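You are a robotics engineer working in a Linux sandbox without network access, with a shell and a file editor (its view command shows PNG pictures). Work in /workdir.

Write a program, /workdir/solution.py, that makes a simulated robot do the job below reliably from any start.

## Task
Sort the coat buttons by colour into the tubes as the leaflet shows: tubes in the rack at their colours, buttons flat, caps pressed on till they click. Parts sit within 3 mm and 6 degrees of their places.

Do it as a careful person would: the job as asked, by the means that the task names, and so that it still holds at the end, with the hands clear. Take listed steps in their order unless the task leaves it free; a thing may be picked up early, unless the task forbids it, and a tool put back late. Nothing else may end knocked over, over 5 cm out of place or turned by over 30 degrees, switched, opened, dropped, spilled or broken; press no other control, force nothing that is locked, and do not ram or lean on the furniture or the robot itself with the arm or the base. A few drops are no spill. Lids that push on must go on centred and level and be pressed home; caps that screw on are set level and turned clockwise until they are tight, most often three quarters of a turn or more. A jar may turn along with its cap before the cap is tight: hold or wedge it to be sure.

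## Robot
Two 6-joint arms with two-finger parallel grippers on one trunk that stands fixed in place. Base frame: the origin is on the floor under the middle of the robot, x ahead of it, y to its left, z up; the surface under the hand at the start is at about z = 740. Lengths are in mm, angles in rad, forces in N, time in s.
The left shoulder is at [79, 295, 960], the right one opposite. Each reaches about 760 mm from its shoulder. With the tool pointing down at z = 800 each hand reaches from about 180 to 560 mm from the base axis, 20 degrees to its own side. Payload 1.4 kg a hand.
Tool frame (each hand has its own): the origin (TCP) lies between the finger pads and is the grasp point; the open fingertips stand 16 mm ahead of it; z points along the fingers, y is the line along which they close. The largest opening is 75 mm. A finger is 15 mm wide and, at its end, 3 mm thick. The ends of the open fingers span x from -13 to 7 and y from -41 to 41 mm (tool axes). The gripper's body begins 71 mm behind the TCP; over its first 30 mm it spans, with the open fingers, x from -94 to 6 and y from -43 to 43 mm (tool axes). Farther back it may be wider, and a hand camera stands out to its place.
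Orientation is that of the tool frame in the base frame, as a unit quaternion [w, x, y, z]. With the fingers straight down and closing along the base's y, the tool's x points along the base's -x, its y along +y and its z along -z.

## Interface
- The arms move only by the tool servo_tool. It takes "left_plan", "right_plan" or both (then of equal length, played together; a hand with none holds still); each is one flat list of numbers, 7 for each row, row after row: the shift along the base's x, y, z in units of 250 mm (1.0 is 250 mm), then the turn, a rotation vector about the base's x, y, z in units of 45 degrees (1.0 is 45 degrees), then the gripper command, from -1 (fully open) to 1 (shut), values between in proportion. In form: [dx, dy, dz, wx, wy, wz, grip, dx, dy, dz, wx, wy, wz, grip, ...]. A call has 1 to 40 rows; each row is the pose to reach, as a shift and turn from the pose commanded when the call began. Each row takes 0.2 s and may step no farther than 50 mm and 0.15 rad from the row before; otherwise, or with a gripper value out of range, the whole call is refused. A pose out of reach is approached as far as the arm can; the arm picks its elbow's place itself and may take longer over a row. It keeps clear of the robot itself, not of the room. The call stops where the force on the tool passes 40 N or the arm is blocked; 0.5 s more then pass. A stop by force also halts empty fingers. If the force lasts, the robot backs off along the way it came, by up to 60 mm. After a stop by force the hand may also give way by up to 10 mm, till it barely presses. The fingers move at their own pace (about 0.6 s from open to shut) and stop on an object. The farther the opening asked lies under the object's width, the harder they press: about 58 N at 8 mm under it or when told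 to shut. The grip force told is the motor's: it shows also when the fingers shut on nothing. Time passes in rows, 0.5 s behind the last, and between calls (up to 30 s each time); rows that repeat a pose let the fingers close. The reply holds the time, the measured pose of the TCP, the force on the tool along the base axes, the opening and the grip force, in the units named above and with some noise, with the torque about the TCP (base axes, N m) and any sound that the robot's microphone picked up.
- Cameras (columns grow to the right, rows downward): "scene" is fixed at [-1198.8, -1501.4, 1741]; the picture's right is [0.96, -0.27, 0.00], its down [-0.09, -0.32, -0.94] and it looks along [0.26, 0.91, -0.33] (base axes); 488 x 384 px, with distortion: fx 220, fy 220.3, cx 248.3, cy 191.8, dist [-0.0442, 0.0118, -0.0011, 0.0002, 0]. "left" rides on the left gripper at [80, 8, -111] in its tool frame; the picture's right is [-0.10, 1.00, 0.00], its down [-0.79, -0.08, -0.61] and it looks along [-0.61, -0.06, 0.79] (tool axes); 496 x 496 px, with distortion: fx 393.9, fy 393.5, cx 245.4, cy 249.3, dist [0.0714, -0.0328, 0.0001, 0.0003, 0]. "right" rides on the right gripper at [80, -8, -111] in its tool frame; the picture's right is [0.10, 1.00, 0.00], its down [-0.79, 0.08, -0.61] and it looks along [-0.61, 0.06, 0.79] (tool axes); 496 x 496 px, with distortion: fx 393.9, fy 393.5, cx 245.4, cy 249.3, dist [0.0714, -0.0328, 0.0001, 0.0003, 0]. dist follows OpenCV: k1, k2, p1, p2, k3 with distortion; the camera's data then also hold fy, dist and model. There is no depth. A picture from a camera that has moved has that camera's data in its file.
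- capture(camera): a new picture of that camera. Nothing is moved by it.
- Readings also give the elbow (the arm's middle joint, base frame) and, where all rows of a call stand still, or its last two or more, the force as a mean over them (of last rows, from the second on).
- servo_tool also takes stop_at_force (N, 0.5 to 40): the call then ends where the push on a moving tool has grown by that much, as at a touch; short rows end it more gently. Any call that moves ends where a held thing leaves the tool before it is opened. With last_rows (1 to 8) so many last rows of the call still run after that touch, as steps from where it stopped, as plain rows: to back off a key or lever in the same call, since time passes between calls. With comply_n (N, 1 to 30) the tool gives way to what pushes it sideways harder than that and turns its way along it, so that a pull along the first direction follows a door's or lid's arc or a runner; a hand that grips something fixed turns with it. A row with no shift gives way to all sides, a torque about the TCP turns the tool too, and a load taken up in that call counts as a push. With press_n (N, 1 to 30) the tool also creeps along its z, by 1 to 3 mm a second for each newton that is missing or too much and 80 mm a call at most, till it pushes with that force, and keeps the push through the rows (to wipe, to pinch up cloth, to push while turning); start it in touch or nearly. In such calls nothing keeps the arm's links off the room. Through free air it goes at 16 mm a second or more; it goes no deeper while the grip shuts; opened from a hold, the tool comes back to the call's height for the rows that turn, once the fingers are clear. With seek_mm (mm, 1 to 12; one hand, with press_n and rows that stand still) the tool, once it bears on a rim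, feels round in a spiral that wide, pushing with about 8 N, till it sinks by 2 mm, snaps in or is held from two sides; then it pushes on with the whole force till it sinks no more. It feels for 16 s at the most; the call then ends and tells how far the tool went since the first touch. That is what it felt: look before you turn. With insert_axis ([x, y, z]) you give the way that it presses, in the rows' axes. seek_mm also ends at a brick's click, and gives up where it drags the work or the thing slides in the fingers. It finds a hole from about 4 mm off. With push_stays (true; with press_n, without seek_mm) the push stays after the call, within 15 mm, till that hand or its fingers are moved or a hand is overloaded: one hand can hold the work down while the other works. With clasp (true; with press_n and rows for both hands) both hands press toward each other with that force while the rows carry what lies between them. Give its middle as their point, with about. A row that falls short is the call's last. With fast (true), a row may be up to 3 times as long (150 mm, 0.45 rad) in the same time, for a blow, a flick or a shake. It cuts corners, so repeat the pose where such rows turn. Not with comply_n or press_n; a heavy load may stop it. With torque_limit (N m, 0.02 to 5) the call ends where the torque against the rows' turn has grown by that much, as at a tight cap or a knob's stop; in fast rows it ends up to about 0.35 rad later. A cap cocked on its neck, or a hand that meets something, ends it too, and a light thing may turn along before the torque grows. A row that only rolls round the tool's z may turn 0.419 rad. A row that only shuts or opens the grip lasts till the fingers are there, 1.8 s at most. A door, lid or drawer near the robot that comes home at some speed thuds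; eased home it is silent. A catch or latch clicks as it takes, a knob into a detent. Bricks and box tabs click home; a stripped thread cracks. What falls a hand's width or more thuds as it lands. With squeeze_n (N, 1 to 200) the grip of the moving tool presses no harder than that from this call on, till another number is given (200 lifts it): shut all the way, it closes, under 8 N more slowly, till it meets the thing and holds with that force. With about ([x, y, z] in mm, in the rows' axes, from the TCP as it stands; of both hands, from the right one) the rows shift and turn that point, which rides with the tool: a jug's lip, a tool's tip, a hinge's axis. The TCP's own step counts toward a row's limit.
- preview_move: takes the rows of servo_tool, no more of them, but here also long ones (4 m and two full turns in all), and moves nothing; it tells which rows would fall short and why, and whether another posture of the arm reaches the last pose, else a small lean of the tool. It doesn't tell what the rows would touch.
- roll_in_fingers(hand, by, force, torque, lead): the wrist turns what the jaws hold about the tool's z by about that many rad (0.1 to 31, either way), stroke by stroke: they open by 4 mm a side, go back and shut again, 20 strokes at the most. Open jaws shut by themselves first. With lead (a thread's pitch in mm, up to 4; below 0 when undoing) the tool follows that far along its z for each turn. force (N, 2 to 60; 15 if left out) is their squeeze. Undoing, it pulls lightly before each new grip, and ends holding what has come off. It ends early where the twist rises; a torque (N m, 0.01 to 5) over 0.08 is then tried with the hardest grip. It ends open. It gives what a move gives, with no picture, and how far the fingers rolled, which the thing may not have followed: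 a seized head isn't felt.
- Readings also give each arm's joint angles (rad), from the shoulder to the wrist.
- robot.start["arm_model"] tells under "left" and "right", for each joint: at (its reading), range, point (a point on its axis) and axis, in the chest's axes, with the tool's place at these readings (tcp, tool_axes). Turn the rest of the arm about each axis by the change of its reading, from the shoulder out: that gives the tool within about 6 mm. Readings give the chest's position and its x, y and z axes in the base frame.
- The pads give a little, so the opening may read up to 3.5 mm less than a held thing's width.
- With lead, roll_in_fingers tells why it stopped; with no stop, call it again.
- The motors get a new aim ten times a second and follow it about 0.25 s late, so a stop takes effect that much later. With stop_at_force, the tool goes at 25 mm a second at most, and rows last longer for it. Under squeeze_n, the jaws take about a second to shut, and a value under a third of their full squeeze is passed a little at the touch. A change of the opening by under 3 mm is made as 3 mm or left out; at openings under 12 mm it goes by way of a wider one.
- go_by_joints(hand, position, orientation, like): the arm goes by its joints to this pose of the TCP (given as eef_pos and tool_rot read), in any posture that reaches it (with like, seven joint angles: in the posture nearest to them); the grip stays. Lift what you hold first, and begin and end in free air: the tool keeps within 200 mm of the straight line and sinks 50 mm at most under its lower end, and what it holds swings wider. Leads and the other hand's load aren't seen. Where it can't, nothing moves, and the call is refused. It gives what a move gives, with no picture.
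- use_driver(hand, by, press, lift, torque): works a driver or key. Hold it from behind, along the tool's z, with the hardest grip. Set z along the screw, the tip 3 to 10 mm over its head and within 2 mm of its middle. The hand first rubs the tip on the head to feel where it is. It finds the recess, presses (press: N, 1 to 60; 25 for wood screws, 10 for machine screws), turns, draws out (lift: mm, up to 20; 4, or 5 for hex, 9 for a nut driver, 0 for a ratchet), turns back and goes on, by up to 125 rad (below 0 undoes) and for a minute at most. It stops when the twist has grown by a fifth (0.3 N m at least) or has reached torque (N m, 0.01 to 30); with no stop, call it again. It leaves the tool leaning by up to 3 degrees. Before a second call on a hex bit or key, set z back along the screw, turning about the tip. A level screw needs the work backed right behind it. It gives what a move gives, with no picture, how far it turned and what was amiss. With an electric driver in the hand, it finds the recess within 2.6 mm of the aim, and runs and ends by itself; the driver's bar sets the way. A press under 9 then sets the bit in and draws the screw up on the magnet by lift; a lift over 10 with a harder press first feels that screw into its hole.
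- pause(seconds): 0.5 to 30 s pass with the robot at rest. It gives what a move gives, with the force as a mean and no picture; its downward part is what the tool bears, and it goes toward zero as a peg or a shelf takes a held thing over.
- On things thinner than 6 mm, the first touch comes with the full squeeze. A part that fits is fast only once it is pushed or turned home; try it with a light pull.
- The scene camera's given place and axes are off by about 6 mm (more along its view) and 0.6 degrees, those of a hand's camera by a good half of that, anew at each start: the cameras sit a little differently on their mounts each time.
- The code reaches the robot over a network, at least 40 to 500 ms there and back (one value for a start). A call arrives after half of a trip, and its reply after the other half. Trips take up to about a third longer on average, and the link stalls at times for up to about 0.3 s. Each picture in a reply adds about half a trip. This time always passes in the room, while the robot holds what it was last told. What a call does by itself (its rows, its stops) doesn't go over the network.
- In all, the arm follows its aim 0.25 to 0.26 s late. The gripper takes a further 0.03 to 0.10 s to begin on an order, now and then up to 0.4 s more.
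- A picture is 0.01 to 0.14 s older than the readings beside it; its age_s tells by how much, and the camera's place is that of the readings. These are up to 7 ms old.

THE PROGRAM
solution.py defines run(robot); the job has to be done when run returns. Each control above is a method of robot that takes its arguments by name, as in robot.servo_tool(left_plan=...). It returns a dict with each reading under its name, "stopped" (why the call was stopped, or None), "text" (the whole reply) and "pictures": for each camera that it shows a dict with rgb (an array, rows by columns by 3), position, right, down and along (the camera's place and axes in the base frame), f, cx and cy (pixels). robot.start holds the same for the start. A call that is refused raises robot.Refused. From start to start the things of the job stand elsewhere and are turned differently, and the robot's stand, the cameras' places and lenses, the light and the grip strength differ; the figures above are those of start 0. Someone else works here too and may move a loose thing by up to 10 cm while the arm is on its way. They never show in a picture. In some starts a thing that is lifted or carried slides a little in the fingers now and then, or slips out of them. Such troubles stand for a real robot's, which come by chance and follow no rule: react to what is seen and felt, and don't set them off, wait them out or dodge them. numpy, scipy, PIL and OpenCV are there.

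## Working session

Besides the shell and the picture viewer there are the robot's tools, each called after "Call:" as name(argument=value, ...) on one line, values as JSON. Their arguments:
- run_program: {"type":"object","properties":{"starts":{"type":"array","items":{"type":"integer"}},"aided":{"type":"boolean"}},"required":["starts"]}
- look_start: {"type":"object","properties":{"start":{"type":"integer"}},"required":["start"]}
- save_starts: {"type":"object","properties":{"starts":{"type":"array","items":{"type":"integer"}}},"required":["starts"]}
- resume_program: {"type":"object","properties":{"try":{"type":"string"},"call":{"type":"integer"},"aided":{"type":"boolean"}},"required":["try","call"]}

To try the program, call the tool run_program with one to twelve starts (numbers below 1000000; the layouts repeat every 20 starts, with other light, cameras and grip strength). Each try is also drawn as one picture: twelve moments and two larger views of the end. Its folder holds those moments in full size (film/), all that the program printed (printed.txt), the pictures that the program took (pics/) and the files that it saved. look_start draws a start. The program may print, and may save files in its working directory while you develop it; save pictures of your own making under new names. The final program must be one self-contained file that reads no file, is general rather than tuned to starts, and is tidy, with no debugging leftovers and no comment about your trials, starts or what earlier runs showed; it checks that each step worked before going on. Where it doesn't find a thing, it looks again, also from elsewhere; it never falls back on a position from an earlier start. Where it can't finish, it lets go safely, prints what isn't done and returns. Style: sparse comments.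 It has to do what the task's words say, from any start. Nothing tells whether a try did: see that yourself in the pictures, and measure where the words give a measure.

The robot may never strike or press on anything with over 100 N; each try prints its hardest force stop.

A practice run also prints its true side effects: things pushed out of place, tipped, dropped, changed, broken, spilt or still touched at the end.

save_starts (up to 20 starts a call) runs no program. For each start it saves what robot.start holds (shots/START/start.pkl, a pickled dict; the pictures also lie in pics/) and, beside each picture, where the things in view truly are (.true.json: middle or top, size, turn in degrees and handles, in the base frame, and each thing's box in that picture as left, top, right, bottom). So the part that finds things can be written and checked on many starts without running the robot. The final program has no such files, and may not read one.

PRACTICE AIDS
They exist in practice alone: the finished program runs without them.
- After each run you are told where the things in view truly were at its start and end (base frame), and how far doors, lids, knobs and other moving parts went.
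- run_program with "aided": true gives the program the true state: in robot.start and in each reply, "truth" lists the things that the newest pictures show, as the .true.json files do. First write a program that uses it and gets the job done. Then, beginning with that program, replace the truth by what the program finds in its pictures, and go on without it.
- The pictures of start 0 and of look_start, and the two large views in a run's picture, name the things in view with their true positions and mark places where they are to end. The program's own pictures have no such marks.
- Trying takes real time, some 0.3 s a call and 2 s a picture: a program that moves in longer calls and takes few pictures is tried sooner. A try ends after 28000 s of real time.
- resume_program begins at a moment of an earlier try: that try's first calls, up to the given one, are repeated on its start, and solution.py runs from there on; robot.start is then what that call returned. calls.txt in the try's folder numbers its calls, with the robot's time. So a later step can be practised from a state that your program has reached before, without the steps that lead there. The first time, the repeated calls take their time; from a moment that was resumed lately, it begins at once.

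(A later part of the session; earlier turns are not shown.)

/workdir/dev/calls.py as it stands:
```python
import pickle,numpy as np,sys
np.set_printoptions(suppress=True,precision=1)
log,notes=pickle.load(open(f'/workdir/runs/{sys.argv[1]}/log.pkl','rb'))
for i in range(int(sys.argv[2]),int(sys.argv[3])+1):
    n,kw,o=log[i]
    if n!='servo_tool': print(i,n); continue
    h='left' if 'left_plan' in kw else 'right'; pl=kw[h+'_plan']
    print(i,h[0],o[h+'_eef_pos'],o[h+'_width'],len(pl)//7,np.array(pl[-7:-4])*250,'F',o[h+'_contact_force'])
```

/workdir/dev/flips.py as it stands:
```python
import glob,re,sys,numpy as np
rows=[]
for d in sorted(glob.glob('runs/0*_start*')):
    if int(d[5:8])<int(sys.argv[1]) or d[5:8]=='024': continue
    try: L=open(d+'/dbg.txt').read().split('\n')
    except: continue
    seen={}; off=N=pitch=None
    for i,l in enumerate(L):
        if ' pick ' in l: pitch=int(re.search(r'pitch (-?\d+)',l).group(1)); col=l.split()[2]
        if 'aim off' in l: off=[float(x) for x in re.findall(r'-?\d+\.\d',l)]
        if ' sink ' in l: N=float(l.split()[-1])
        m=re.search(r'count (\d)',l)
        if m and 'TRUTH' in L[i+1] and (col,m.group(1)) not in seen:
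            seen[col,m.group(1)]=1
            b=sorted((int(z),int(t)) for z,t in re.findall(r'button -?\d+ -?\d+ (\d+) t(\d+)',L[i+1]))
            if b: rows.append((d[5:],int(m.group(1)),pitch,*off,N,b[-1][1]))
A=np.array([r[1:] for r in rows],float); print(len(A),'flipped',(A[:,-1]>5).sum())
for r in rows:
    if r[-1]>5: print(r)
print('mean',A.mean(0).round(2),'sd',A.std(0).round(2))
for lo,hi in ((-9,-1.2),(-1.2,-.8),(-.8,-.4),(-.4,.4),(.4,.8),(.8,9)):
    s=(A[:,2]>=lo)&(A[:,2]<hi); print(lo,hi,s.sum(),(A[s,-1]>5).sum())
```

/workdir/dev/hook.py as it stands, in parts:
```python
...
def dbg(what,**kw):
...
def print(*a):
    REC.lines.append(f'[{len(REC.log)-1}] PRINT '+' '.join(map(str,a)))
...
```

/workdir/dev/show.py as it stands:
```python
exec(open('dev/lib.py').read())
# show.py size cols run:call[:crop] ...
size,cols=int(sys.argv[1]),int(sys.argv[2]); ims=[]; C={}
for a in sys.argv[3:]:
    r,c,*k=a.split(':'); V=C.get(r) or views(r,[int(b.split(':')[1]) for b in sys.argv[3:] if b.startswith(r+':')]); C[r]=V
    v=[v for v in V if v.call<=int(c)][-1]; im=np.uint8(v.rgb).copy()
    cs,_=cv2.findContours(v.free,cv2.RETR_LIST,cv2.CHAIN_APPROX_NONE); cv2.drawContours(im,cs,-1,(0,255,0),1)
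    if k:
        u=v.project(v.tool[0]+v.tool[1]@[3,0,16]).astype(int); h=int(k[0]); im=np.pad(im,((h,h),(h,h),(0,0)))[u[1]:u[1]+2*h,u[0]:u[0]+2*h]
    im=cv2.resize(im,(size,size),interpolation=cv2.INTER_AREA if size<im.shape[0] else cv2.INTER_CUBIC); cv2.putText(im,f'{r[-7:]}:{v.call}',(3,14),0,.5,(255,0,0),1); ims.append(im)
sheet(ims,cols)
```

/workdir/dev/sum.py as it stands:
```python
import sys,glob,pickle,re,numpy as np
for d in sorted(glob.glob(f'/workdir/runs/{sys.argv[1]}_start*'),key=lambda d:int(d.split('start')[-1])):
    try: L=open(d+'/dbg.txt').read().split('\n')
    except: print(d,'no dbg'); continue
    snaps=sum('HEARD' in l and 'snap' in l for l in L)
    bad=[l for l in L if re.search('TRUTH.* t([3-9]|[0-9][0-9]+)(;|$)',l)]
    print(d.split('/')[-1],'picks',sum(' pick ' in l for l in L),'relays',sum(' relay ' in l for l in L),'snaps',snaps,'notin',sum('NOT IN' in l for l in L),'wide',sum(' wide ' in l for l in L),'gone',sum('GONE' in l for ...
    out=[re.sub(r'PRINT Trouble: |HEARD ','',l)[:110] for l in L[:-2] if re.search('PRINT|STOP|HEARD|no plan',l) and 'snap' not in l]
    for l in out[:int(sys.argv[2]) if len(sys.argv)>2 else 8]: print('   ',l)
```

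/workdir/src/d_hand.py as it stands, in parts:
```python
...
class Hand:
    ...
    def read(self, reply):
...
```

Call:
run_program(starts=[29,30,34,36,37,38], aided=true)

```text
start 29: the program ran to its end; ended at 1101 s after 1041 calls; force stops 0; side effects: none; picture: runs/028_start29/film.png
truly, at the start (base frame, mm): tube rack middle [411.0, -43.0, 752.0], turned 168.0 degrees; blue-banded tube middle [423.0, -247.0, 763.0], turned -75.0 degrees; coat button middle [391.0, 248.0, 747.0], turned -35.0 degrees; coat button middle [478.0, 195.0, 747.0], turned -87.0 degrees; coat button middle [334.0, 139.0, 747.0], turned -87.0 degrees; yellow-banded tube middle [284.0, -284.0, 763.0], turned -75.0 degrees; coat button middle [363.0, 192.0, 747.0], turned -49.0 degrees; coat button middle [452.0, 137.0, 747.0], turned -8.0 degrees; coat button middle [337.0, 250.0, 747.0], turned -34.0 degrees; coat button middle [419.0, 195.0, 747.0], turned -44.0 degrees; coat button middle [505.0, 139.0, 747.0], turned -46.0 degrees; cream-banded tube middle [353.0, -266.0, 763.0], turned -75.0 degrees; coat button middle [452.0, 251.0, 747.0], turned -68.0 degrees; coat button middle [393.0, 135.0, 747.0], turned -89.0 degrees; tube cap middle [372.0, -334.0, 751.0], turned -75.0 degrees; tube cap middle [511.0, -297.0, 751.0], turned -75.0 degrees
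truly, at the end (base frame, mm): tube rack middle [411.0, -43.0, 752.0], turned 168.0 degrees; blue-banded tube middle [507.0, -70.0, 771.0], turned -52.0 degrees; coat button middle [505.0, -70.0, 771.0], turned -71.0 degrees; yellow-banded tube middle [442.0, -56.0, 771.0], turned -46.0 degrees; pink-banded tube middle [377.0, -42.0, 771.0], turned -43.0 degrees; coat button middle [378.0, -43.0, 765.0], turned -73.0 degrees; cream-banded tube middle [313.0, -28.0, 771.0], turned -33.0 degrees; coat button middle [312.0, -28.0, 765.0], turned -109.0 degrees; coat button middle [312.0, -27.0, 759.0], turned -115.0 degrees; tube cap middle [507.0, -70.0, 788.0], turned -41.0 degrees; tube cap middle [442.0, -56.0, 788.0], turned -42.0 degrees; tube cap middle [377.0, -42.0, 788.0], turned -22.0 degrees; tube cap middle [313.0, -28.0, 788.0], turned -25.0 degrees; coat button tray middle [426.0, 195.0, 746.0], turned -91.0 degrees; tube tray middle [397.0, -291.0, 746.0], turned -75.0 degrees

start 30: the program ran to its end; ended at 1782 s after 1346 calls; force stops 0; side effects: none; picture: runs/028_start30/film.png
truly, at the start (base frame, mm): tube rack middle [539.0, 46.0, 752.0], turned -73.0 degrees; blue-banded tube middle [586.0, -183.0, 763.0], turned -81.0 degrees; coat button middle [455.0, 370.0, 747.0], turned -32.0 degrees; coat button middle [405.0, 257.0, 747.0], turned -83.0 degrees; yellow-banded tube middle [444.0, -204.0, 763.0], turned -81.0 degrees; coat button middle [574.0, 382.0, 747.0], turned -40.0 degrees; coat button middle [430.0, 313.0, 747.0], turned -45.0 degrees; coat button middle [524.0, 263.0, 747.0], turned -4.0 degrees; pink-banded tube middle [658.0, -172.0, 763.0], turned -81.0 degrees; coat button middle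 [401.0, 368.0, 747.0], turned -30.0 degrees; coat button middle [487.0, 319.0, 747.0], turned -40.0 degrees; coat button middle [576.0, 269.0, 747.0], turned -42.0 degrees; cream-banded tube middle [515.0, -194.0, 763.0], turned -81.0 degrees; coat button middle [516.0, 377.0, 747.0], turned -64.0 degrees; coat button middle [465.0, 258.0, 747.0], turned -86.0 degrees; tube cap middle [526.0, -264.0, 751.0], turned -81.0 degrees
truly, at the end (base frame, mm): tube rack middle [540.0, 46.0, 752.0], turned -73.0 degrees; blue-banded tube middle [517.0, 143.0, 771.0], turned -19.0 degrees; coat button middle [518.0, 144.0, 765.0], turned -92.0 degrees; yellow-banded tube middle [537.0, 79.0, 771.0], turned -27.0 degrees; coat button middle [536.0, 79.0, 771.0], turned -80.0 degrees; coat button middle [536.0, 79.0, 765.0], turned -39.0 degrees; pink-banded tube middle [555.0, 16.0, 771.0], turned -58.0 degrees; coat button middle [556.0, 15.0, 771.0], turned -74.0 degrees; coat button middle [555.0, 15.0, 759.0], turned -89.0 degrees; coat button middle [556.0, 16.0, 765.0], turned -68.0 degrees; cream-banded tube middle [575.0, -47.0, 771.0], turned -63.0 degrees; tube cap middle [517.0, 143.0, 788.0], turned -10.0 degrees; tube cap middle [537.0, 79.0, 788.0], turned -47.0 degrees; tube cap middle [555.0, 16.0, 788.0], turned -51.0 degrees; tube cap middle [575.0, -47.0, 788.0], turned -59.0 degrees; coat button tray middle [488.0, 315.0, 746.0], turned -87.0 degrees

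start 34: the program ran to its end; ended at 1161 s after 1170 calls; force stops 0; side effects: none; picture: runs/028_start34/film.png
truly, at the start (base frame, mm): tube rack middle [402.0, 24.0, 752.0], turned -78.0 degrees; blue-banded tube middle [360.0, -221.0, 763.0], turned -84.0 degrees; coat button middle [297.0, 365.0, 747.0], turned -40.0 degrees; coat button middle [380.0, 305.0, 747.0], turned -91.0 degrees; coat button middle [416.0, 359.0, 747.0], turned -49.0 degrees; coat button middle [265.0, 312.0, 747.0], turned -53.0 degrees; coat button middle [350.0, 249.0, 747.0], turned -12.0 degrees; pink-banded tube middle [432.0, -214.0, 763.0], turned -84.0 degrees; coat button middle [321.0, 310.0, 747.0], turned -49.0 degrees; coat button middle [403.0, 247.0, 747.0], turned -50.0 degrees; cream-banded tube middle [288.0, -228.0, 763.0], turned -84.0 degrees; coat button middle [359.0, 363.0, 747.0], turned -73.0 degrees; coat button middle [290.0, 252.0, 747.0], turned -94.0 degrees; tube cap middle [296.0, -299.0, 751.0], turned -84.0 degrees; tube cap middle [439.0, -285.0, 751.0], turned -84.0 degrees; tube cap middle [224.0, -306.0, 751.0], turned -84.0 degrees
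truly, at the end (base frame, mm): tube rack middle [401.0, 24.0, 752.0], turned -78.0 degrees; blue-banded tube middle [387.0, 123.0, 771.0], turned -47.0 degrees; yellow-banded tube middle [400.0, 57.0, 771.0], turned -37.0 degrees; pink-banded tube middle [414.0, -8.0, 771.0], turned -57.0 degrees; coat button middle [414.0, -8.0, 765.0], turned -105.0 degrees; coat button middle [413.0, -7.0, 759.0], turned -80.0 degrees; cream-banded tube middle [427.0, -72.0, 771.0], turned -69.0 degrees; coat button middle [428.0, -72.0, 759.0], turned -129.0 degrees; coat button middle [427.0, -73.0, 765.0], turned 18.0 degrees; tube cap middle [387.0, 123.0, 788.0], turned -82.0 degrees; tube cap middle [400.0, 57.0, 788.0], turned -39.0 degrees; tube cap middle [414.0, -8.0, 788.0], turned -6.0 degrees; tube cap middle [427.0, -72.0, 788.0], turned -52.0 degrees; tube tray middle [328.0, -261.0, 746.0], turned -84.0 degrees; coat button tray middle [323.0, 309.0, 746.0], turned -95.0 degrees; leaflet middle [631.0, 60.0, 873.0], turned -89.0 degrees

start 36: the program ran to its end; ended at 1124 s after 1005 calls; force stops 0; side effects: none; picture: runs/028_start36/film.png
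truly, at the start (base frame, mm): tube rack middle [408.0, 93.0, 752.0], turned -89.0 degrees; blue-banded tube middle [418.0, -136.0, 763.0], turned -86.0 degrees; coat button middle [341.0, 439.0, 747.0], turned -37.0 degrees; coat button middle [427.0, 383.0, 747.0], turned -88.0 degrees; coat button middle [280.0, 331.0, 747.0], turned -89.0 degrees; yellow-banded tube middle [274.0, -145.0, 763.0], turned -86.0 degrees; coat button middle [460.0, 439.0, 747.0], turned -46.0 degrees; coat button middle [311.0, 384.0, 747.0], turned -50.0 degrees; coat button middle [399.0, 325.0, 747.0], turned -10.0 degrees; coat button middle [287.0, 442.0, 747.0], turned -36.0 degrees; coat button middle [368.0, 385.0, 747.0], turned -46.0 degrees; coat button middle [452.0, 326.0, 747.0], turned -48.0 degrees; cream-banded tube middle [346.0, -140.0, 763.0], turned -86.0 degrees; coat button middle [403.0, 439.0, 747.0], turned -70.0 degrees; coat button middle [340.0, 326.0, 747.0], turned -91.0 degrees; tube cap middle [351.0, -211.0, 751.0], turned -86.0 degrees
truly, at the end (base frame, mm): tube rack middle [408.0, 93.0, 752.0], turned -89.0 degrees; blue-banded tube middle [412.0, 192.0, 771.0], turned -51.0 degrees; coat button middle [411.0, 192.0, 759.0], turned -72.0 degrees; yellow-banded tube middle [414.0, 126.0, 771.0], turned -44.0 degrees; pink-banded tube middle [414.0, 60.0, 771.0], turned -61.0 degrees; coat button middle [414.0, 58.0, 765.0], turned -113.0 degrees; cream-banded tube middle [415.0, -6.0, 771.0], turned -76.0 degrees; coat button middle [415.0, -6.0, 765.0], turned -126.0 degrees; tube cap middle [412.0, 192.0, 788.0], turned -18.0 degrees; tube cap middle [414.0, 126.0, 788.0], turned -49.0 degrees; tube cap middle [414.0, 60.0, 788.0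], turned -97.0 degrees; tube cap middle [415.0, -6.0, 788.0], turned -61.0 degrees; coat button tray middle [370.0, 384.0, 746.0], turned -92.0 degrees; tube tray middle [384.0, -174.0, 746.0], turned -86.0 degrees; leaflet middle [647.0, 153.0, 873.0], turned -90.0 degrees

start 37: the program ran to its end; ended at 1339 s after 1252 calls; force stops 0; side effects: none; picture: runs/028_start37/film.png
truly, at the start (base frame, mm): tube rack middle [509.0, 59.0, 752.0], turned 107.0 degrees; coat button middle [406.0, 387.0, 747.0], turned -32.0 degrees; coat button middle [497.0, 339.0, 747.0], turned -83.0 degrees; coat button middle [356.0, 274.0, 747.0], turned -84.0 degrees; yellow-banded tube middle [429.0, -172.0, 763.0], turned -93.0 degrees; coat button middle [382.0, 330.0, 747.0], turned -45.0 degrees; coat button middle [475.0, 280.0, 747.0], turned -4.0 degrees; coat button middle [352.0, 385.0, 747.0], turned -30.0 degrees; coat button middle [438.0, 336.0, 747.0], turned -41.0 degrees; coat button middle [528.0, 285.0, 747.0], turned -42.0 degrees; cream-banded tube middle [501.0, -176.0, 763.0], turned -93.0 degrees; coat button middle [468.0, 393.0, 747.0], turned -65.0 degrees; coat button middle [416.0, 274.0, 747.0], turned -86.0 degrees; tube cap middle [642.0, -254.0, 751.0], turned -93.0 degrees; tube cap middle [426.0, -243.0, 751.0], turned -93.0 degrees; tube cap middle [570.0, -250.0, 751.0], turned -93.0 degrees
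truly, at the end (base frame, mm): tube rack middle [509.0, 57.0, 752.0], turned 107.0 degrees; yellow-banded tube middle [513.0, 23.0, 771.0], turned -77.0 degrees; coat button middle [512.0, 23.0, 771.0], turned -86.0 degrees; coat button middle [514.0, 23.0, 765.0], turned -31.0 degrees; pink-banded tube middle [493.0, 87.0, 771.0], turned -65.0 degrees; coat button middle [492.0, 88.0, 765.0], turned -67.0 degrees; cream-banded tube middle [473.0, 149.0, 771.0], turned -21.0 degrees; coat button middle [474.0, 149.0, 765.0], turned -96.0 degrees; tube cap middle [513.0, 23.0, 788.0], turned -62.0 degrees; tube cap middle [493.0, 87.0, 788.0], turned -59.0 degrees; tube cap middle [473.0, 149.0, 788.0], turned -13.0 degrees; coat button tray middle [457.0, 335.0, 746.0], turned -87.0 degrees

start 38: the program ran to its end; ended at 2447 s after 2104 calls; force stops 0; side effects: none; picture: runs/028_start38/film.png
truly, at the start (base frame, mm): tube rack middle [485.0, -85.0, 752.0], turned -139.0 degrees; blue-banded tube middle [497.0, -357.0, 763.0], turned -112.0 degrees; coat button middle [426.0, 220.0, 747.0], turned -38.0 degrees; coat button middle [511.0, 162.0, 747.0], turned -89.0 degrees; yellow-banded tube middle [364.0, -303.0, 763.0], turned -112.0 degrees; coat button middle [395.0, 165.0, 747.0], turned -51.0 degrees; pink-banded tube middle [564.0, -384.0, 763.0], turned -112.0 degrees; coat button middle [372.0, 224.0, 747.0], turned -37.0 degrees; coat button middle [452.0, 165.0, 747.0], turned -47.0 degrees; coat button middle [535.0, 104.0, 747.0], turned -49.0 degrees; cream-banded tube middle [430.0, -330.0, 763.0], turned -112.0 degrees; tube cap middle [404.0, -396.0, 751.0], turned -112.0 degrees; tube cap middle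 [537.0, -450.0, 751.0], turned -112.0 degrees; tube cap middle [337.0, -369.0, 751.0], turned -112.0 degrees; tube cap middle [470.0, -423.0, 751.0], turned -112.0 degrees; tube tray middle [450.0, -377.0, 746.0], turned -112.0 degrees
truly, at the end (base frame, mm): tube rack middle [485.0, -85.0, 752.0], turned -139.0 degrees; blue-banded tube middle [565.0, -25.0, 771.0], turned -67.0 degrees; coat button middle [564.0, -25.0, 765.0], turned -12.0 degrees; coat button middle [566.0, -25.0, 771.0], turned -114.0 degrees; coat button middle [564.0, -26.0, 759.0], turned -107.0 degrees; yellow-banded tube middle [515.0, -68.0, 771.0], turned -91.0 degrees; coat button middle [515.0, -68.0, 759.0], turned -90.0 degrees; coat button middle [515.0, -67.0, 771.0], turned -101.0 degrees; coat button middle [515.0, -67.0, 765.0], turned -64.0 degrees; cream-banded tube middle [415.0, -154.0, 771.0], turned -87.0 degrees; coat button middle [415.0, -153.0, 765.0], turned -110.0 degrees; coat button middle [415.0, -154.0, 759.0], turned -120.0 degrees; tube cap middle [404.0, -396.0, 751.0], turned -112.0 degrees; tube cap middle [515.0, -68.0, 788.0], turned -69.0 degrees; tube cap middle [337.0, -369.0, 751.0], turned -112.0 degrees; tube cap middle [415.0, -154.0, 788.0], turned -73.0 degrees
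```

```bash
cd /workdir; python3 dev/sum.py 028 30; python3 dev/flips.py 028
```

```text
028_start29 picks 19 relays 0 snaps 4 notin 2 wide 3 gone 0 tilted 0 [1041] PRINT Done.
028_start30 picks 25 relays 5 snaps 4 notin 8 wide 5 gone 0 tilted 0 [1346] PRINT Done.
    [322] the blue button was not gripped well
028_start34 picks 24 relays 3 snaps 4 notin 4 wide 6 gone 0 tilted 1 [1170] PRINT Done.
    [825] STOP stopped in row 2 (left hand): the held thing left the tool; the commanded pose is now the measured 
    [825] the cream button slipped out of the fingers
028_start36 picks 21 relays 1 snaps 4 notin 0 wide 6 gone 0 tilted 0 [1005] PRINT Done.
    [573] STOP stopped in row 2 (left hand): the held thing left the tool; the commanded pose is now the measured 
    [574] the pink button was not gripped well
028_start37 picks 22 relays 3 snaps 4 notin 9 wide 4 gone 1 tilted 0 [1252] PRINT Done.
    [1068] the yellow cap was not felt at its place
028_start38 picks 20 relays 0 snaps 2 notin 24 wide 8 gone 0 tilted 4 [2104] PRINT Not done: the blue tube has 2 of its 3 buttons; the pink tube has 2 of its 3 buttons; the blue cap has not clicked; t
    [101] the rack is not to be seen
    [406] STOP stopped in row 1 (left hand): the held thing left the tool; the commanded pose is now the measured 
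    [406] the blue button slipped out of the fingers
    [548] no loose blue button is to be seen within reach
    [598] no loose blue button is to be seen within reach
    [648] no loose blue button is to be seen within reach
    [698] no loose blue button is to be seen within reach
    [748] no loose blue button is to be seen within reach
    [1012] STOP stopped in row 1 (left hand): the held thing left the tool; the commanded pose is now the measured
    [1012] the pink button slipped out of the fingers
    [1123] STOP stopped in row 3 (left hand): the held thing left the tool; the commanded pose is now the measured
    [1123] the pink button slipped out of the fingers
    [1282] no loose pink button is to be seen within reach
    [1332] no loose pink button is to be seen within reach
    [1382] no loose pink button is to be seen within reach
    [1432] no loose pink button is to be seen within reach
    [1482] no loose pink button is to be seen within reach
    [1886] the yellow cap does not go into its place
    [2083] the cream cap was not felt at its place
64 flipped 1
('028_start34', 2, 16, -1.0, 0.3, -1.0, 4.1, 180)
mean [ 1.88 12.16  0.04 -0.04 -1.61  3.63  2.81] sd [ 0.78 10.36  0.89  0.5   1.03  0.98 22.32]
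-9 -1.2 4 0
-1.2 -0.8 10 1
-0.8 -0.4 7 0
-0.4 0.4 19 0
0.4 0.8 7 0
0.8 9 17 0
```

```bash
cd /workdir; grep -n "" runs/028_start38/dbg.txt | awk -F'[][]' '($2>=370 && $2<=500)||($2>=985 && $2<=1235)' | cut -c1-210 | sed 's/^[0-9]*://' | head -120
```

```text
[373]   see blue button blue [-2.4  0.2 -0.0] z 744.1
[385]     sink 6.4 4.3 2.2 0.6 -0.8 -1.8 -2.0 -2.1 -2.2 -2.4 -2.6 | xy [ 2.3 -0.2] worst [2.6 1.0] N 4.7
[385]   floor -3.4
[386]   see blue button blue [ 4.3 -1.3  0.0] z 740.7
[388]   grip miss [-1.4  1.2 -0.6] width 26.2
[393]   rack n 93 share 0.94 dt [-1.8 -1.4 -1.5] dr [-0.2  0.3 -0.0]
[393]   held [3.4 0.3 0.0]
[393]   aim off [ 1.8  3.1 23.6]
[396]   held [ 3.2 -0.0  0.0]
[396]   aim off [-0.4 -0.9  5.8]
[406] STOP stopped in row 1 (left hand): the held thing left the tool; the commanded pose is now the measured one
[406] OUT []
[406] SLIP at [548.5 -20.9 810.4]
[406] PRINT Trouble: the blue button slipped out of the fingers
[408] pick blue button left pitch 30 swing 0.0
[413]   see blue button blue [ 5.5 -0.9 -0.0] z 743.4
[417]   see blue button blue [-2.2  1.0  0.0] z 743.4
[428]     sink 6.0 3.8 2.1 0.5 -2.0 -2.0 -2.3 -2.4 -2.1 -2.5 | xy [ 1.9 -0.2] worst [2.1 0.4] N 3.9
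[428]   floor -3.3
[429]   see blue button blue [ 4.8 -2.2  0.0] z 740.1
[433]   grip miss [1.2 0.6 0.3] width 26.5
[438]   held [2.9 0.1 0.0]
[438]   aim off [ 2.2 -1.0 26.0]
[440]   held [3.0 0.0 0.0]
[440]   aim off [-1.2 -0.9  9.4]
[453]     sink 9.4 2.9 3.2 -0.9 -1.0 -1.3 -1.3 -1.2 -1.4 -1.7 -2.0 -2.0 -2.2 -2.5 | xy [ 0.5 -0.3] worst [1.3 1.0] N 3.2
[455]   held [2.9 0.0 0.0]
[455]   aim off [ 1.8 -0.6 -0.8]
[455]   NOT IN
[476]     sink 8.8 0.4 1.3 2.0 0.7 0.7 0.1 2.1 0.3 3.5 2.7 -0.6 -0.7 -0.6 -0.9 -1.1 -1.9 -1.7 -1.7 -2.1 -2.0 | xy [0.7 0.3] worst [5.0 0.9] N 3.2
[478]   held [ 3.6 -0.2  0.0]
[478]   aim off [ 1.7  0.6 -0.4]
[478]   NOT IN
[491]     sink 5.8 4.6 -0.6 -0.6 -0.9 -1.0 -0.8 -1.0 -1.3 -1.5 -1.7 -1.7 -2.0 | xy [ 1.0 -0.1] worst [1.3 0.8] N 3.5
[493]   held [ 3.6 -0.2  0.0]
[493]   aim off [ 1.4  0.4 -0.8]
[496]   count 2 [-5.5 -1.1 16.5 -0.6]
[496]   TRUTH tube 564 -25 771 t0; button 563 -25 765 t0; button 565 -24 771 t0; button 564 -26 759 t0
[499]   count 2 [-4.8 -1.6 16.2  0.2]
[499]   TRUTH tube 564 -25 771 t0; button 563 -25 765 t0; button 565 -24 771 t0; button 564 -26 759 t0
[987]   grip miss [-0.1 -0.1  0.6] width 26.5
[992]   rack n 131 share 0.83 dt [-0.4 -0.7  0.5] dr [0.0 0.1 0.1]
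[992]   held [ 2.8 -0.2  0.0]
[992]   aim off [-0.3  2.2 17.8]
[994]   held [ 2.9 -0.2  0.0]
[994]   aim off [-1.6 -0.1  5.2]
[1003]     sink 5.2 1.5 -0.4 -0.1 -1.1 -1.6 -2.0 -2.6 -2.3 -2.3 | xy [ 1.4 -0.6] worst [2.0 1.3] N 2.9
[1005]   rack n 132 share 0.84 dt [-0.1  0.4  0.4] dr [-0.0 -0.0  0.1]
[1005]   held [ 2.9 -0.2  0.0]
[1005]   aim off [ 2.1 -0.8 -1.2]
[1005]   NOT IN
[1008]     sink 7.9 8.3 -0.2 | xy [-6.5 -1.1] worst [6.5 1.1] N -1.6
[1010]   held [ 2.8 -0.3  0.0]
[1010]   aim off [-5.1 -0.2 -0.7]
[1010]   NOT IN
[1012] STOP stopped in row 1 (left hand): the held thing left the tool; the commanded pose is now the measured one
[1012] OUT []
[1012] SLIP at [ 445.7 -101.1  811.0]
[1012] PRINT Trouble: the pink button slipped out of the fingers
[1014] pick pink button left pitch 25 swing 0.0
[1019]   see pink button pink [-0.1 -3.1  0.0] z 744.0
[1023]   see pink button pink [-1.9  0.0 -0.0] z 744.0
[1033]     sink 7.7 4.6 2.8 0.8 -1.8 -2.6 -2.8 -2.9 -3.0 | xy [-0.0 -0.3] worst [0.6 1.1] N 3.5
[1033]   floor -3.7
[1034]   see pink button pink [ 2.5 -1.2 -0.0] z 740.3
[1042]   grip miss [-0.7  0.1 -0.4] width 26.2
[1047]   rack n 128 share 0.83 dt [-0.3 -1.2  0.2] dr [0.0 0.0 0.0]
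[1047]   held [2.6 0.0 0.0]
[1047]   aim off [ 0.0  1.6 20.3]
[1050]   rack n 141 share 0.83 dt [ 0.2 -0.1  1.2] dr [-0.1 -0.1  0.0]
[1050]   held [ 2.6 -0.0  0.0]
[1050]   aim off [-0.8 -1.5  3.9]
[1062]     sink 3.9 4.4 4.2 7.2 5.1 3.8 3.0 1.1 -1.3 -1.5 -1.3 -2.0 -2.0 | xy [1.0 0.2] worst [1.0 0.9] N 3.0
[1064]   rack n 136 share 0.84 dt [-0.6 -0.3  0.3] dr [-0.0 -0.0  0.0]
[1064]   held [ 1.9 -0.0  0.0]
[1064]   aim off [ 0.8  1.1 -0.4]
[1064]   NOT IN
[1089]     sink 10.0 2.4 3.1 3.9 4.0 4.4 3.4 2.8 1.4 1.2 0.5 -0.2 -0.5 0.0 2.5 2.2 2.0 -0.5 -0.7 -0.6 -1.1 -1.2 -1.4 -1.4 -1.7 | xy [0.3 0.0] worst [1.3 0.7] N 3.5
[1091]   held [ 2.1 -0.1  0.0]
[1091]   aim off [ 0.9 -0.5 -0.4]
[1094]   count 1 [-0.9 33.8  0.5 -2.1]
[1094]   TRUTH tube 464 -111 771 t0; button 465 -111 759 t180; button 464 -112 765 t0
[1097]   count 1 [-0.8 27.3  6.0 -3.6]
[1097]   TRUTH tube 464 -111 771 t0; button 465 -111 759 t180; button 464 -112 765 t0
[1099] pick pink button left pitch 25 swing 0.0
[1102]   see pink button pink [ 2.7 -3.7  0.0] z 744.0
[1106]   see pink button pink [-2.2 -0.2  0.0] z 744.0
[1117]     sink 8.9 7.1 3.1 1.1 -1.2 -1.5 -1.5 -1.6 -1.7 -1.6 -1.8 | xy [2.9 0.6] worst [3.1 0.6] N 3.9
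[1117]   floor -2.4
[1118]   see pink button pink [1.6 0.0 0.0] z 741.6
[1122]   grip miss [ 0.1 -0.6  0.5] width 26.5
[1123] STOP stopped in row 3 (left hand): the held thing left the tool; the commanded pose is now the measured one
[1123] OUT []
[1123] SLIP at [525.3 104.6 798.5]
[1123] PRINT Trouble: the pink button slipped out of the fingers
[1149] loose crb5 420 104, crb7 485 216, crb0 708 -264, pib7 532 108
[1151] pick pink button left pitch 25 swing 0.0
[1154]   see pink button pink [ 3.1 -1.9  0.0] z 743.8
[1158]   see pink button pink [-1.7  0.9  0.0] z 743.8
[1168]     sink 7.2 5.5 2.6 1.2 -1.3 -1.3 -1.5 -1.9 -1.7 | xy [0.3 0.3] worst [0.3 0.3] N 3.7
[1168]   floor -2.3
[1169]   see pink button pink [ 1.7 -0.5  0.0] z 741.5
[1171]   grip miss [-1.2  0.1 -0.6] width 27.0
[1176]   held [ 1.9 -0.3  0.0]
[1176]   aim off [-0.1  1.6 23.5]
[1178]   held [ 1.9 -0.3  0.0]
[1178]   aim off [-1.7 -0.8  8.2]
[1189]     sink 8.2 7.1 3.7 3.7 3.2 -0.7 -1.0 -1.5 -1.2 -1.7 -2.0 -1.9 | xy [ 1.2 -0.4] worst [1.7 1.0] N 3.2
[1191]   rack n 131 share 0.83 dt [-0.1  0.4  0.4] dr [ 0.0 -0.0  0.1]
[1191]   held [ 2.1 -0.3  0.0]
[1191]   aim off [ 2.8 -0.4 -0.3]
[1191]   NOT IN
[1211]     sink 8.8 1.1 1.1 2.1 -0.0 0.3 0.9 1.8 3.6 3.1 1.7 -0.2 -0.6 -0.4 -0.2 -1.2 -0.9 -1.5 -1.4 -1.2 | xy [1.2 0.0] worst [1.8 0.6] N 3.5
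[1213]   rack n 136 share 0.84 dt [-0.3 -0.1 -0.1] dr [-0.0 -0.1  0.0]
[1213]   held [ 2.1 -0.3  0.0]
[1213]   aim off [ 1.5  0.3 -0.2]
[1213]   NOT IN
[1225]     sink 4.5 0.9 0.5 0.2 -0.2 -0.4 -0.3 -0.5 -0.6 -1.2 -1.4 -1.2 | xy [0.5 0.1] worst [0.5 0.9] N 3.6
[1227]   rack n 133 share 0.83 dt [-0.5 -0.3  0.2] dr [-0.0 -0.1  0.0]
[1227]   held [ 2.1 -0.3  0.0]
```

View /workdir/runs/028_start38/film.png

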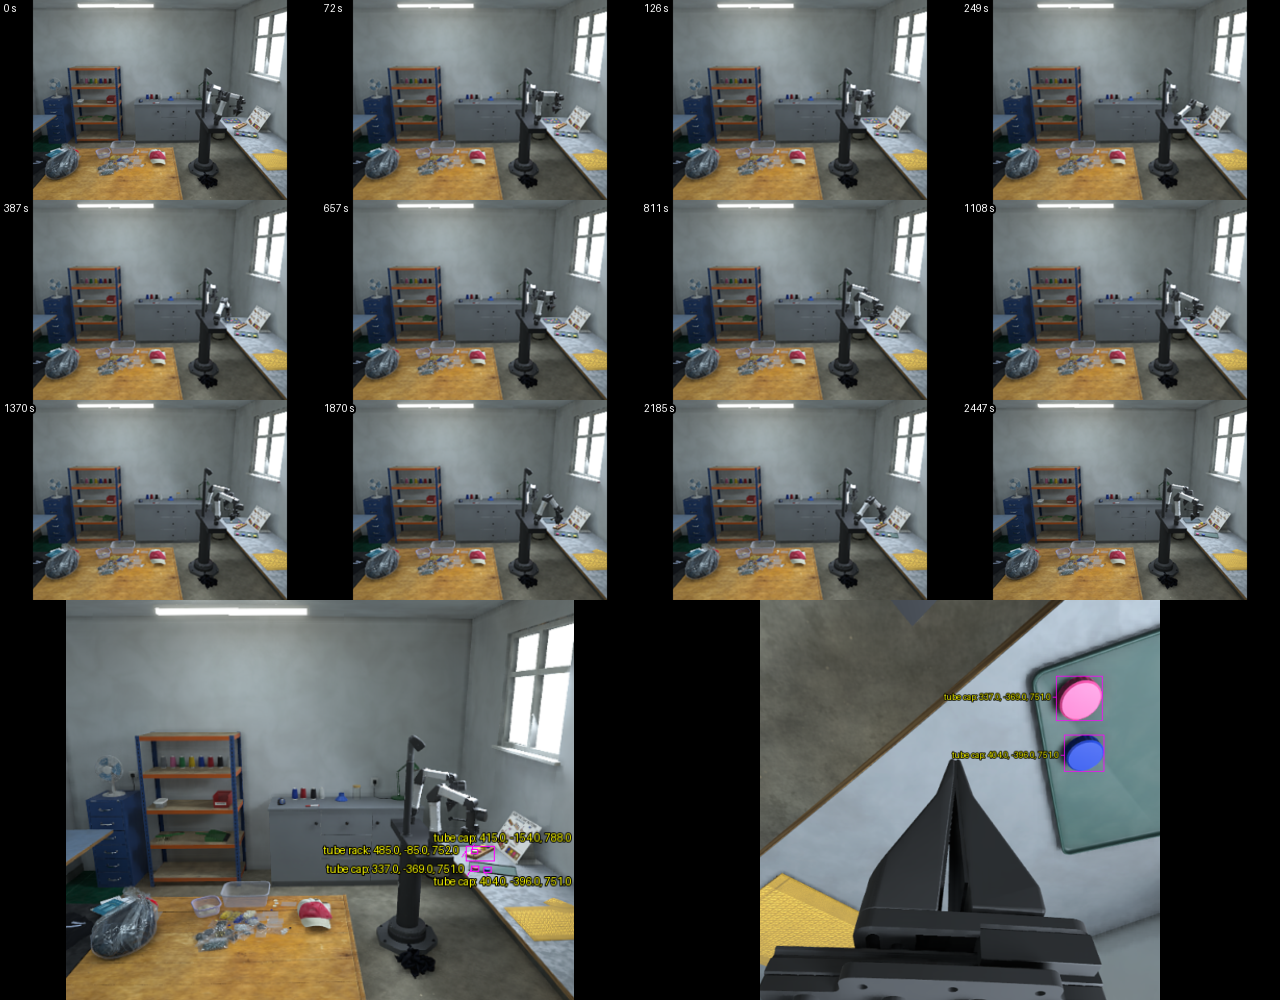

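```bash
cd /workdir; python3 dev/show.py 400 3 028_start38:396:80 028_start38:455:80 028_start38:1005:80 028_start38:1010:80 028_start38:1191:80 028_start38:1227:80; python3 dev/calls.py 028_start38 396 407 | cut -c1-220; cat dev/aimerr2.py dev/flips.py
```

```text
396 capture
397 l [554.7, -30.7, 819.9] 26.2 3 [ -1.    3.8 -16.3] F [1.3, -0.4, 0.3]
398 l [554.5, -29.6, 818.3] 26.2 1 [-0.   1.8 -2.6] F [-3.8, 2.2, -0.3]
399 l [554.9, -28.9, 818.1] 26.2 1 [ 0.7  1.4 -2.7] F [-2.7, 1.6, 0.0]
400 l [556.5, -27.9, 816.2] 26.2 1 [ 0.9  0.8 -2. ] F [-5.9, 3.8, 0.4]
401 l [556.9, -28.1, 816.2] 26.0 1 [-0.6  1.  -2.7] F [1.7, -1.3, 0.6]
402 l [555.7, -27.4, 816.8] 26.0 2 [ 1.6 -0.8 10.6] F [0.0, -0.2, -0.1]
403 l [556.7, -28.0, 816.0] 26.0 1 [-0.9  0.9 -5.9] F [4.4, -3.8, 0.9]
404 l [557.3, -28.4, 821.6] 26.0 2 [ 2.2 -1.   9.8] F [-5.6, 3.2, -0.5]
405 l [557.0, -28.9, 821.6] 26.0 1 [-2.6  2.2 -4.8] F [2.3, -2.3, 0.5]
406 l [553.6, -26.2, 818.3] 0.0 1 [-0.8  1.4 -2. ] F [0.2, 0.2, -0.1]
407 preview_move
import glob,pickle,sys,numpy as np,os,re,cv2
rows=[]
for d in sorted(glob.glob('runs/0*_start*')):
    if not int(sys.argv[1])<=int(d[5:8])<=int(sys.argv[2]) or d.endswith('025_start25'): continue
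    if not os.path.exists(d+'/aims.pkl'):
        log,notes=pickle.load(open(d+'/log.pkl','rb')); R=[]
        L=open(d+'/dbg.txt').read().split('\n'); picks=[int(l[1:l.index(']')]) for l in L if ' pick ' in l]
        wides=[int(l[1:l.index(']')]) for l in L if ' wide ' in l]
        for n in notes:
            if n['tag']!='aim' or n['kind']!='button' or n['rel'][2]>3: continue
            T=n['truth']; near=lambda w:sorted([t for t in T if w in t['name'] and np.hypot(*(np.array(t['centre'])-n['hole'])[:2])<20],key=lambda t:t['centre'][2])
            b,t=near('button'),near('banded')
            if not b or not t or b[-1]['centre'][2]<785: continue
            r=np.array(b[-1]['centre'])-t[0]['centre']-[0,0,22]; h=n['heading']; Q=np.array([[np.cos(h),np.sin(h),0],[-np.sin(h),np.cos(h),0],[0,0,1]])
            p=max(c for c in picks if c<n['call'])
            R.append((d[5:],n['call'],*(Q@n['rel']),*(Q@r),np.degrees(n['pitch']),sum(p<c<=n['call'] for c in wides),b[-1]['tilt'],t[0]['tilt']))
        pickle.dump(R,open(d+'/aims.pkl','wb'))
    rows+=pickle.load(open(d+'/aims.pkl','rb'))
A=np.array([r[2:] for r in rows]); E=A[:,:3]-A[:,3:6]; np.set_printoptions(precision=2,suppress=True)
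for name,s in (('plain',A[:,7]==0),('wide',A[:,7]>0)): print(name,s.sum(),'mean',E[s].mean(0),'sd',E[s].std(0),'corr xz',np.corrcoef(E[s,0],E[s,2])[0,1].round(2))
for run in sorted({r[0] for r in rows}):
    s=np.array([r[0]==run for r in rows])&(A[:,7]==0)
    if s.sum()>2: print(run,s.sum(),'mean',E[s].mean(0),'sd',E[s].std(0))
for r in rows:
    if r[:2] in (('026_start27',725),('026_start29',280)): print(r[:2],np.array(r[2:]))
import glob,re,sys,numpy as np
rows=[]
for d in sorted(glob.glob('runs/0*_start*')):
    if int(d[5:8])<int(sys.argv[1]) or d[5:8]=='024': continue
    try: L=open(d+'/dbg.txt').read().split('\n')
    except: continue
    seen={}; off=N=pitch=None
    for i,l in enumerate(L):
        if ' pick ' in l: pitch=int(re.search(r'pitch (-?\d+)',l).group(1)); col=l.split()[2]
        if 'aim off' in l: off=[float(x) for x in re.findall(r'-?\d+\.\d',l)]
        if ' sink ' in l: N=float(l.split()[-1])
        m=re.search(r'count (\d)',l)
        if m and 'TRUTH' in L[i+1] and (col,m.group(1)) not in seen:
            seen[col,m.group(1)]=1
            b=sorted((int(z),int(t)) for z,t in re.findall(r'button -?\d+ -?\d+ (\d+) t(\d+)',L[i+1]))
            if b: rows.append((d[5:],int(m.group(1)),pitch,*off,N,b[-1][1]))
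A=np.array([r[1:] for r in rows],float); print(len(A),'flipped',(A[:,-1]>5).sum())
for r in rows:
    if r[-1]>5: print(r)
print('mean',A.mean(0).round(2),'sd',A.std(0).round(2))
for lo,hi in ((-9,-1.2),(-1.2,-.8),(-.8,-.4),(-.4,.4),(.4,.8),(.8,9)):
    s=(A[:,2]>=lo)&(A[:,2]<hi); print(lo,hi,s.sum(),(A[s,-1]>5).sum())
```

View /workdir/dev/m0.png

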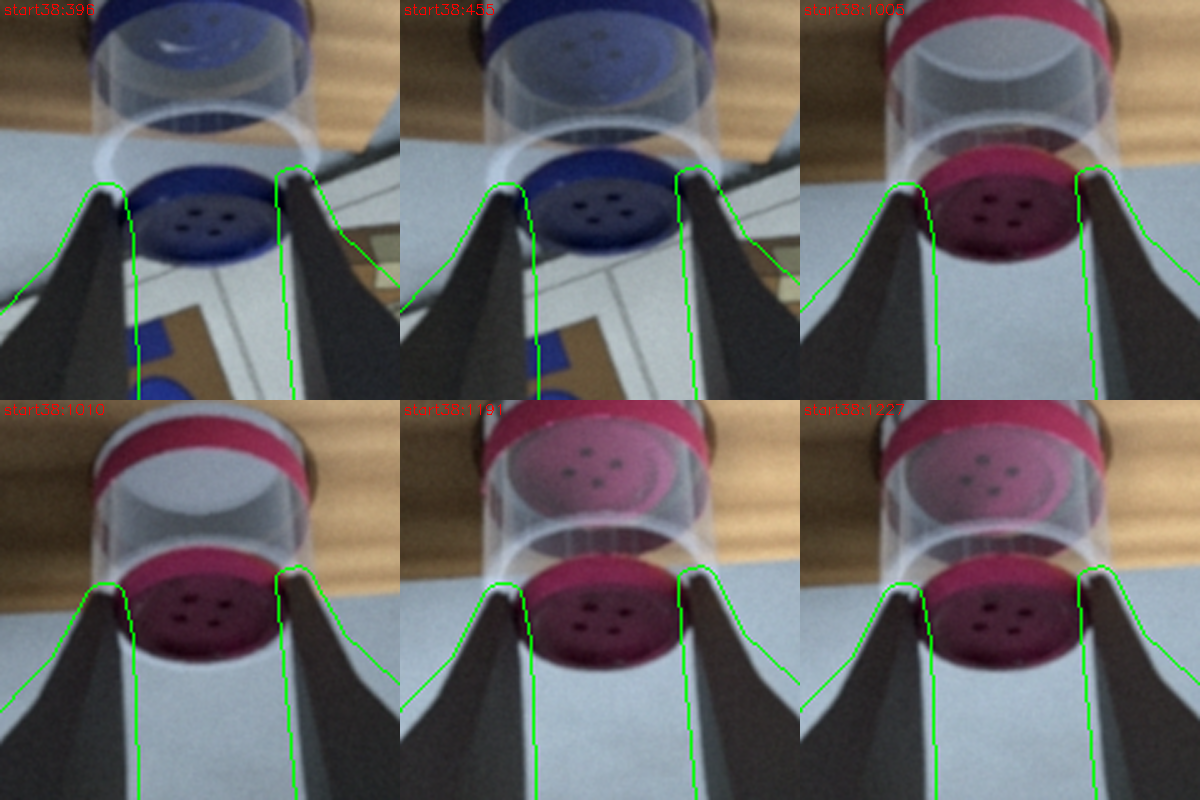

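```bash
cd /workdir; python3 dev/aimerr2.py 27 28; for s in 29 30 34 36 37 38; do echo $s; grep -E "^\[[0-9]+\]   held \[[^]]*\]$" runs/028_start$s/dbg.txt | awk '{gsub(/[\[\]]/," "); print $3}' | uniq | tr '\n' ' '; echo; done
```

```text
plain 217 mean [-0.02 -0.05 -0.03] sd [0.69 0.48 0.55] corr xz -0.55
wide 0 mean [nan nan nan] sd [nan nan nan] corr xz nan
027_start23 24 mean [-0.23  0.07  0.35] sd [0.58 0.5  0.36]
027_start27 12 mean [ 0.8  -0.08 -0.89] sd [0.5  0.5  0.55]
027_start29 13 mean [-0.01 -0.17 -0.06] sd [0.68 0.39 0.39]
027_start30 26 mean [ 0.01 -0.03 -0.14] sd [0.59 0.47 0.53]
027_start31 24 mean [ 0.32 -0.14 -0.17] sd [0.53 0.54 0.43]
027_start34 16 mean [ 0.03 -0.1  -0.05] sd [0.44 0.24 0.36]
028_start29 13 mean [-0.49 -0.2   0.23] sd [0.96 0.38 0.62]
028_start30 19 mean [ 0.07  0.08 -0.21] sd [0.53 0.47 0.3 ]
028_start34 14 mean [-0.3   0.02  0.55] sd [0.6  0.43 0.55]
028_start36 11 mean [ 0.12 -0.04  0.21] sd [0.59 0.36 0.53]
028_start37 19 mean [-0.11  0.07 -0.13] sd [0.79 0.56 0.5 ]
028_start38 26 mean [-0.27 -0.16 -0.02] sd [0.65 0.5  0.43]
29
1.3 1.0 0.8 0.2 0.1 1.6 -0.3 -0.2 -0.4 -0.6 -0.5 0.5 0.4 0.5 0.1 -0.0 0.5 0.3 0.4 0.2 1.0 0.8 0.7 0.5 0.2 -0.4 -0.6 
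30
0.6 0.7 0.6 1.4 1.3 1.2 0.8 1.2 0.6 0.7 1.4 1.2 1.1 0.7 0.9 1.1 1.9 1.6 1.7 1.8 0.6 1.0 -0.1 0.1 -0.6 -0.5 0.0 0.1 -0.6 -0.4 -0.5 -0.3 -0.6 -0.5 
34
0.7 0.6 0.2 0.1 -1.7 -0.6 -0.4 -0.5 -0.0 0.2 -0.1 0.3 1.1 0.3 0.2 0.3 -1.9 -2.1 -1.9 0.5 0.6 0.5 1.2 1.1 
36
1.7 1.6 1.5 -1.3 -1.4 0.2 0.0 -0.1 0.2 0.1 0.0 0.8 0.7 0.0 -0.0 -0.3 0.3 1.6 1.2 0.4 -0.1 0.2 0.1 0.2 -0.4 
37
1.5 1.6 -1.9 -1.8 2.3 2.4 2.1 0.8 1.0 0.8 1.1 0.8 0.2 -0.1 0.1 -0.1 0.8 1.2 0.3 0.4 0.3 0.9 0.7 0.4 1.1 1.0 0.8 0.9 1.0 0.1 -0.2 -0.0 
38
0.9 1.0 0.8 0.5 3.4 3.2 2.9 3.0 2.9 3.6 3.3 3.4 0.7 0.8 -0.3 -0.4 -0.2 2.8 2.9 2.8 2.6 1.9 2.1 1.9 2.1 2.0 1.8 1.9 1.8 2.4 1.9 2.6 2.3 2.6 2.7 2.6 /workdir/dev/aimerr2.py:20: RuntimeWarning: Mean of empty slice.
  for name,s in (('plain',A[:,7]==0),('wide',A[:,7]>0)): print(name,s.sum(),'mean',E[s].mean(0),'sd',E[s].std(0),'corr xz',np.corrcoef(E[s,0],E[s,2])[0,1].round(2))
numpy/_core/_methods.py:136: RuntimeWarning: invalid value encountered in divide
  ret = um.true_divide(
numpy/_core/_methods.py:222: RuntimeWarning: Degrees of freedom <= 0 for slice
  ret = _var(a, axis=axis, dtype=dtype, out=out, ddof=ddof,
numpy/_core/_methods.py:180: RuntimeWarning: invalid value encountered in divide
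  arrmean = um.true_divide(arrmean, div, out=arrmean,
numpy/_core/_methods.py:211: RuntimeWarning: invalid value encountered in divide
  ret = um.true_divide(
numpy/lib/_function_base_impl.py:571: RuntimeWarning: Mean of empty slice.
  avg = a.mean(axis, **keepdims_kw)
numpy/lib/_function_base_impl.py:3057: RuntimeWarning: Degrees of freedom <= 0 for slice
  c = cov(x, y, rowvar, dtype=dtype)
numpy/lib/_function_base_impl.py:2914: RuntimeWarning: divide by zero encountered in divide
  c *= np.true_divide(1, fact)
numpy/lib/_function_base_impl.py:2914: RuntimeWarning: invalid value encountered in multiply
  c *= np.true_divide(1, fact)
```

```bash
cd /workdir; cat > dev/grips.py <<'EOF'
import glob,re,sys,numpy as np
rows=[]
F=lambda l:[float(x) for x in re.findall(r'-?\d+\.\d',l)]
for d in sorted(glob.glob('runs/0*_start*')):
    if int(d[5:8])<int(sys.argv[1]): continue
    L=open(d+'/dbg.txt').read().split('\n'); cur=None
    for l in L:
        if ' pick ' in l: cur=dict(pitch=int(re.search(r'pitch (-?\d+)',l).group(1)),d=d[5:],notin=0) if 'button' in l else None; rows+=[cur] if cur else []
        if not cur: continue
        if 'grip miss' in l: cur['miss']=F(l)
        if re.search(r'  held \[[^]]*\]$',l) and 'held' not in cur: cur['held']=F(l)
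        if 'NOT IN' in l: cur['notin']+=1
        if 'SLIP' in l: cur['slip']=1
R=[r for r in rows if 'held' in r and 'miss' in r]
A=np.array([[r['pitch'],*r['miss'],r['held'][0],r['notin'],r.get('slip',0)] for r in R]); np.set_printoptions(precision=2,suppress=True)
print('pitch missx missy missz width held notin slip')
for lo,hi in ((-20,3),(3,10),(10,18),(18,24),(24,40)):
    s=(A[:,0]>=lo)&(A[:,0]<hi); print(lo,hi,s.sum(),A[s].mean(0),A[s].std(0))
X=np.c_[np.ones(len(A)),A[:,0]/30,A[:,1],A[:,3]]; c=np.linalg.lstsq(X,A[:,5],rcond=None)[0]; print(c,(A[:,5]-X@c).std())
for r in rows:
    if r.get('slip'): print(r)
EOF
python3 dev/grips.py 27
```

```text
pitch missx missy missz width held notin slip
-20 3 19 [ 0.    0.46  0.05  0.59 26.61  0.13  0.16  0.  ] [0.   0.97 0.84 0.61 0.19 0.8  0.49 0.  ]
3 10 14 [ 7.29  0.36  0.05  0.39 26.61  0.45  0.07  0.  ] [1.48 0.94 0.36 0.7  0.15 0.82 0.26 0.  ]
10 18 8 [15.25 -0.64 -0.44 -0.24 26.62  0.82  0.25  0.  ] [0.97 0.69 0.29 0.41 0.22 0.48 0.43 0.  ]
18 24 11 [20.73  0.07 -0.2  -0.11 26.6   0.43  1.18  0.  ] [2.49 1.18 0.58 0.51 0.2  0.89 1.34 0.  ]
24 40 14 [27.21 -0.29  0.2  -0.11 26.53  1.81  1.43  0.14] [1.78 1.35 0.51 0.72 0.26 1.17 1.29 0.35]
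[ 0.07  1.48  0.06 -0.07] 0.939304403322576
{'pitch': 23, 'd': '027_start23', 'notin': 0, 'miss': [-1.2, 0.3, 0.1, 26.0], 'slip': 1}
{'pitch': 16, 'd': '028_start34', 'notin': 0, 'miss': [-0.2, 0.9, 1.6, 25.7], 'slip': 1}
{'pitch': 30, 'd': '028_start38', 'notin': 0, 'miss': [-1.4, 1.2, -0.6, 26.2], 'held': [3.4, 0.3, 0.0], 'slip': 1}
{'pitch': 25, 'd': '028_start38', 'notin': 2, 'miss': [-0.1, -0.1, 0.6, 26.5], 'held': [2.8, -0.2, 0.0], 'slip': 1}
{'pitch': 25, 'd': '028_start38', 'notin': 0, 'miss': [0.1, -0.6, 0.5, 26.5], 'slip': 1}
```

```bash
cd /workdir; cat dev/calls.py; ls dev | tr '\n' ' '
```

```text
import pickle,numpy as np,sys
np.set_printoptions(suppress=True,precision=1)
log,notes=pickle.load(open(f'/workdir/runs/{sys.argv[1]}/log.pkl','rb'))
for i in range(int(sys.argv[2]),int(sys.argv[3])+1):
    n,kw,o=log[i]
    if n!='servo_tool': print(i,n); continue
    h='left' if 'left_plan' in kw else 'right'; pl=kw[h+'_plan']
    print(i,h[0],o[h+'_eef_pos'],o[h+'_width'],len(pl)//7,np.array(pl[-7:-4])*250,'F',o[h+'_contact_force'])
aimerr.py aimerr2.py base.py bundle.py calls.py cam.py cands.pkl drops.pkl drops.py drops2.py e1.py e10.py e2.py e3.py e4.py e5.py e6.py e7.py e8.py e9.py fits.pkl flips.py fr.py fr2.py grips.py held.pkl hook.py jl.pkl jl.py jl2.py kin.py lay.py lay2.py lib.py m0.png m1.png m2.png mk.sh mkheld.py mont.py p0.png plan.py plot.py reach.py show.py src_018 src_020 src_022 src_025 stall.py sum.py t1.py t10.py t11.py t12.py t13.py t14.py t15.py t16.py t17.py t18.py t19.py t2.py t20.py t21.py t22.py t23.py t24.py t25.py t26.py t27.py t28.py t29.py t3.py t30.py t31.py t31b.py t32.py t33.py t34.py t35.py t36.py t37.py t38.py t39.py t4.py t40.py t41.py t42.py t43.py t44.py t45.py t46.npy t46.py t47.pkl t47.py t48.py t49.py t5.py t50.py t51.py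 t6.py t7.py t8.py t9.py tab.py tr.py trk.py tubes.pkl 
```

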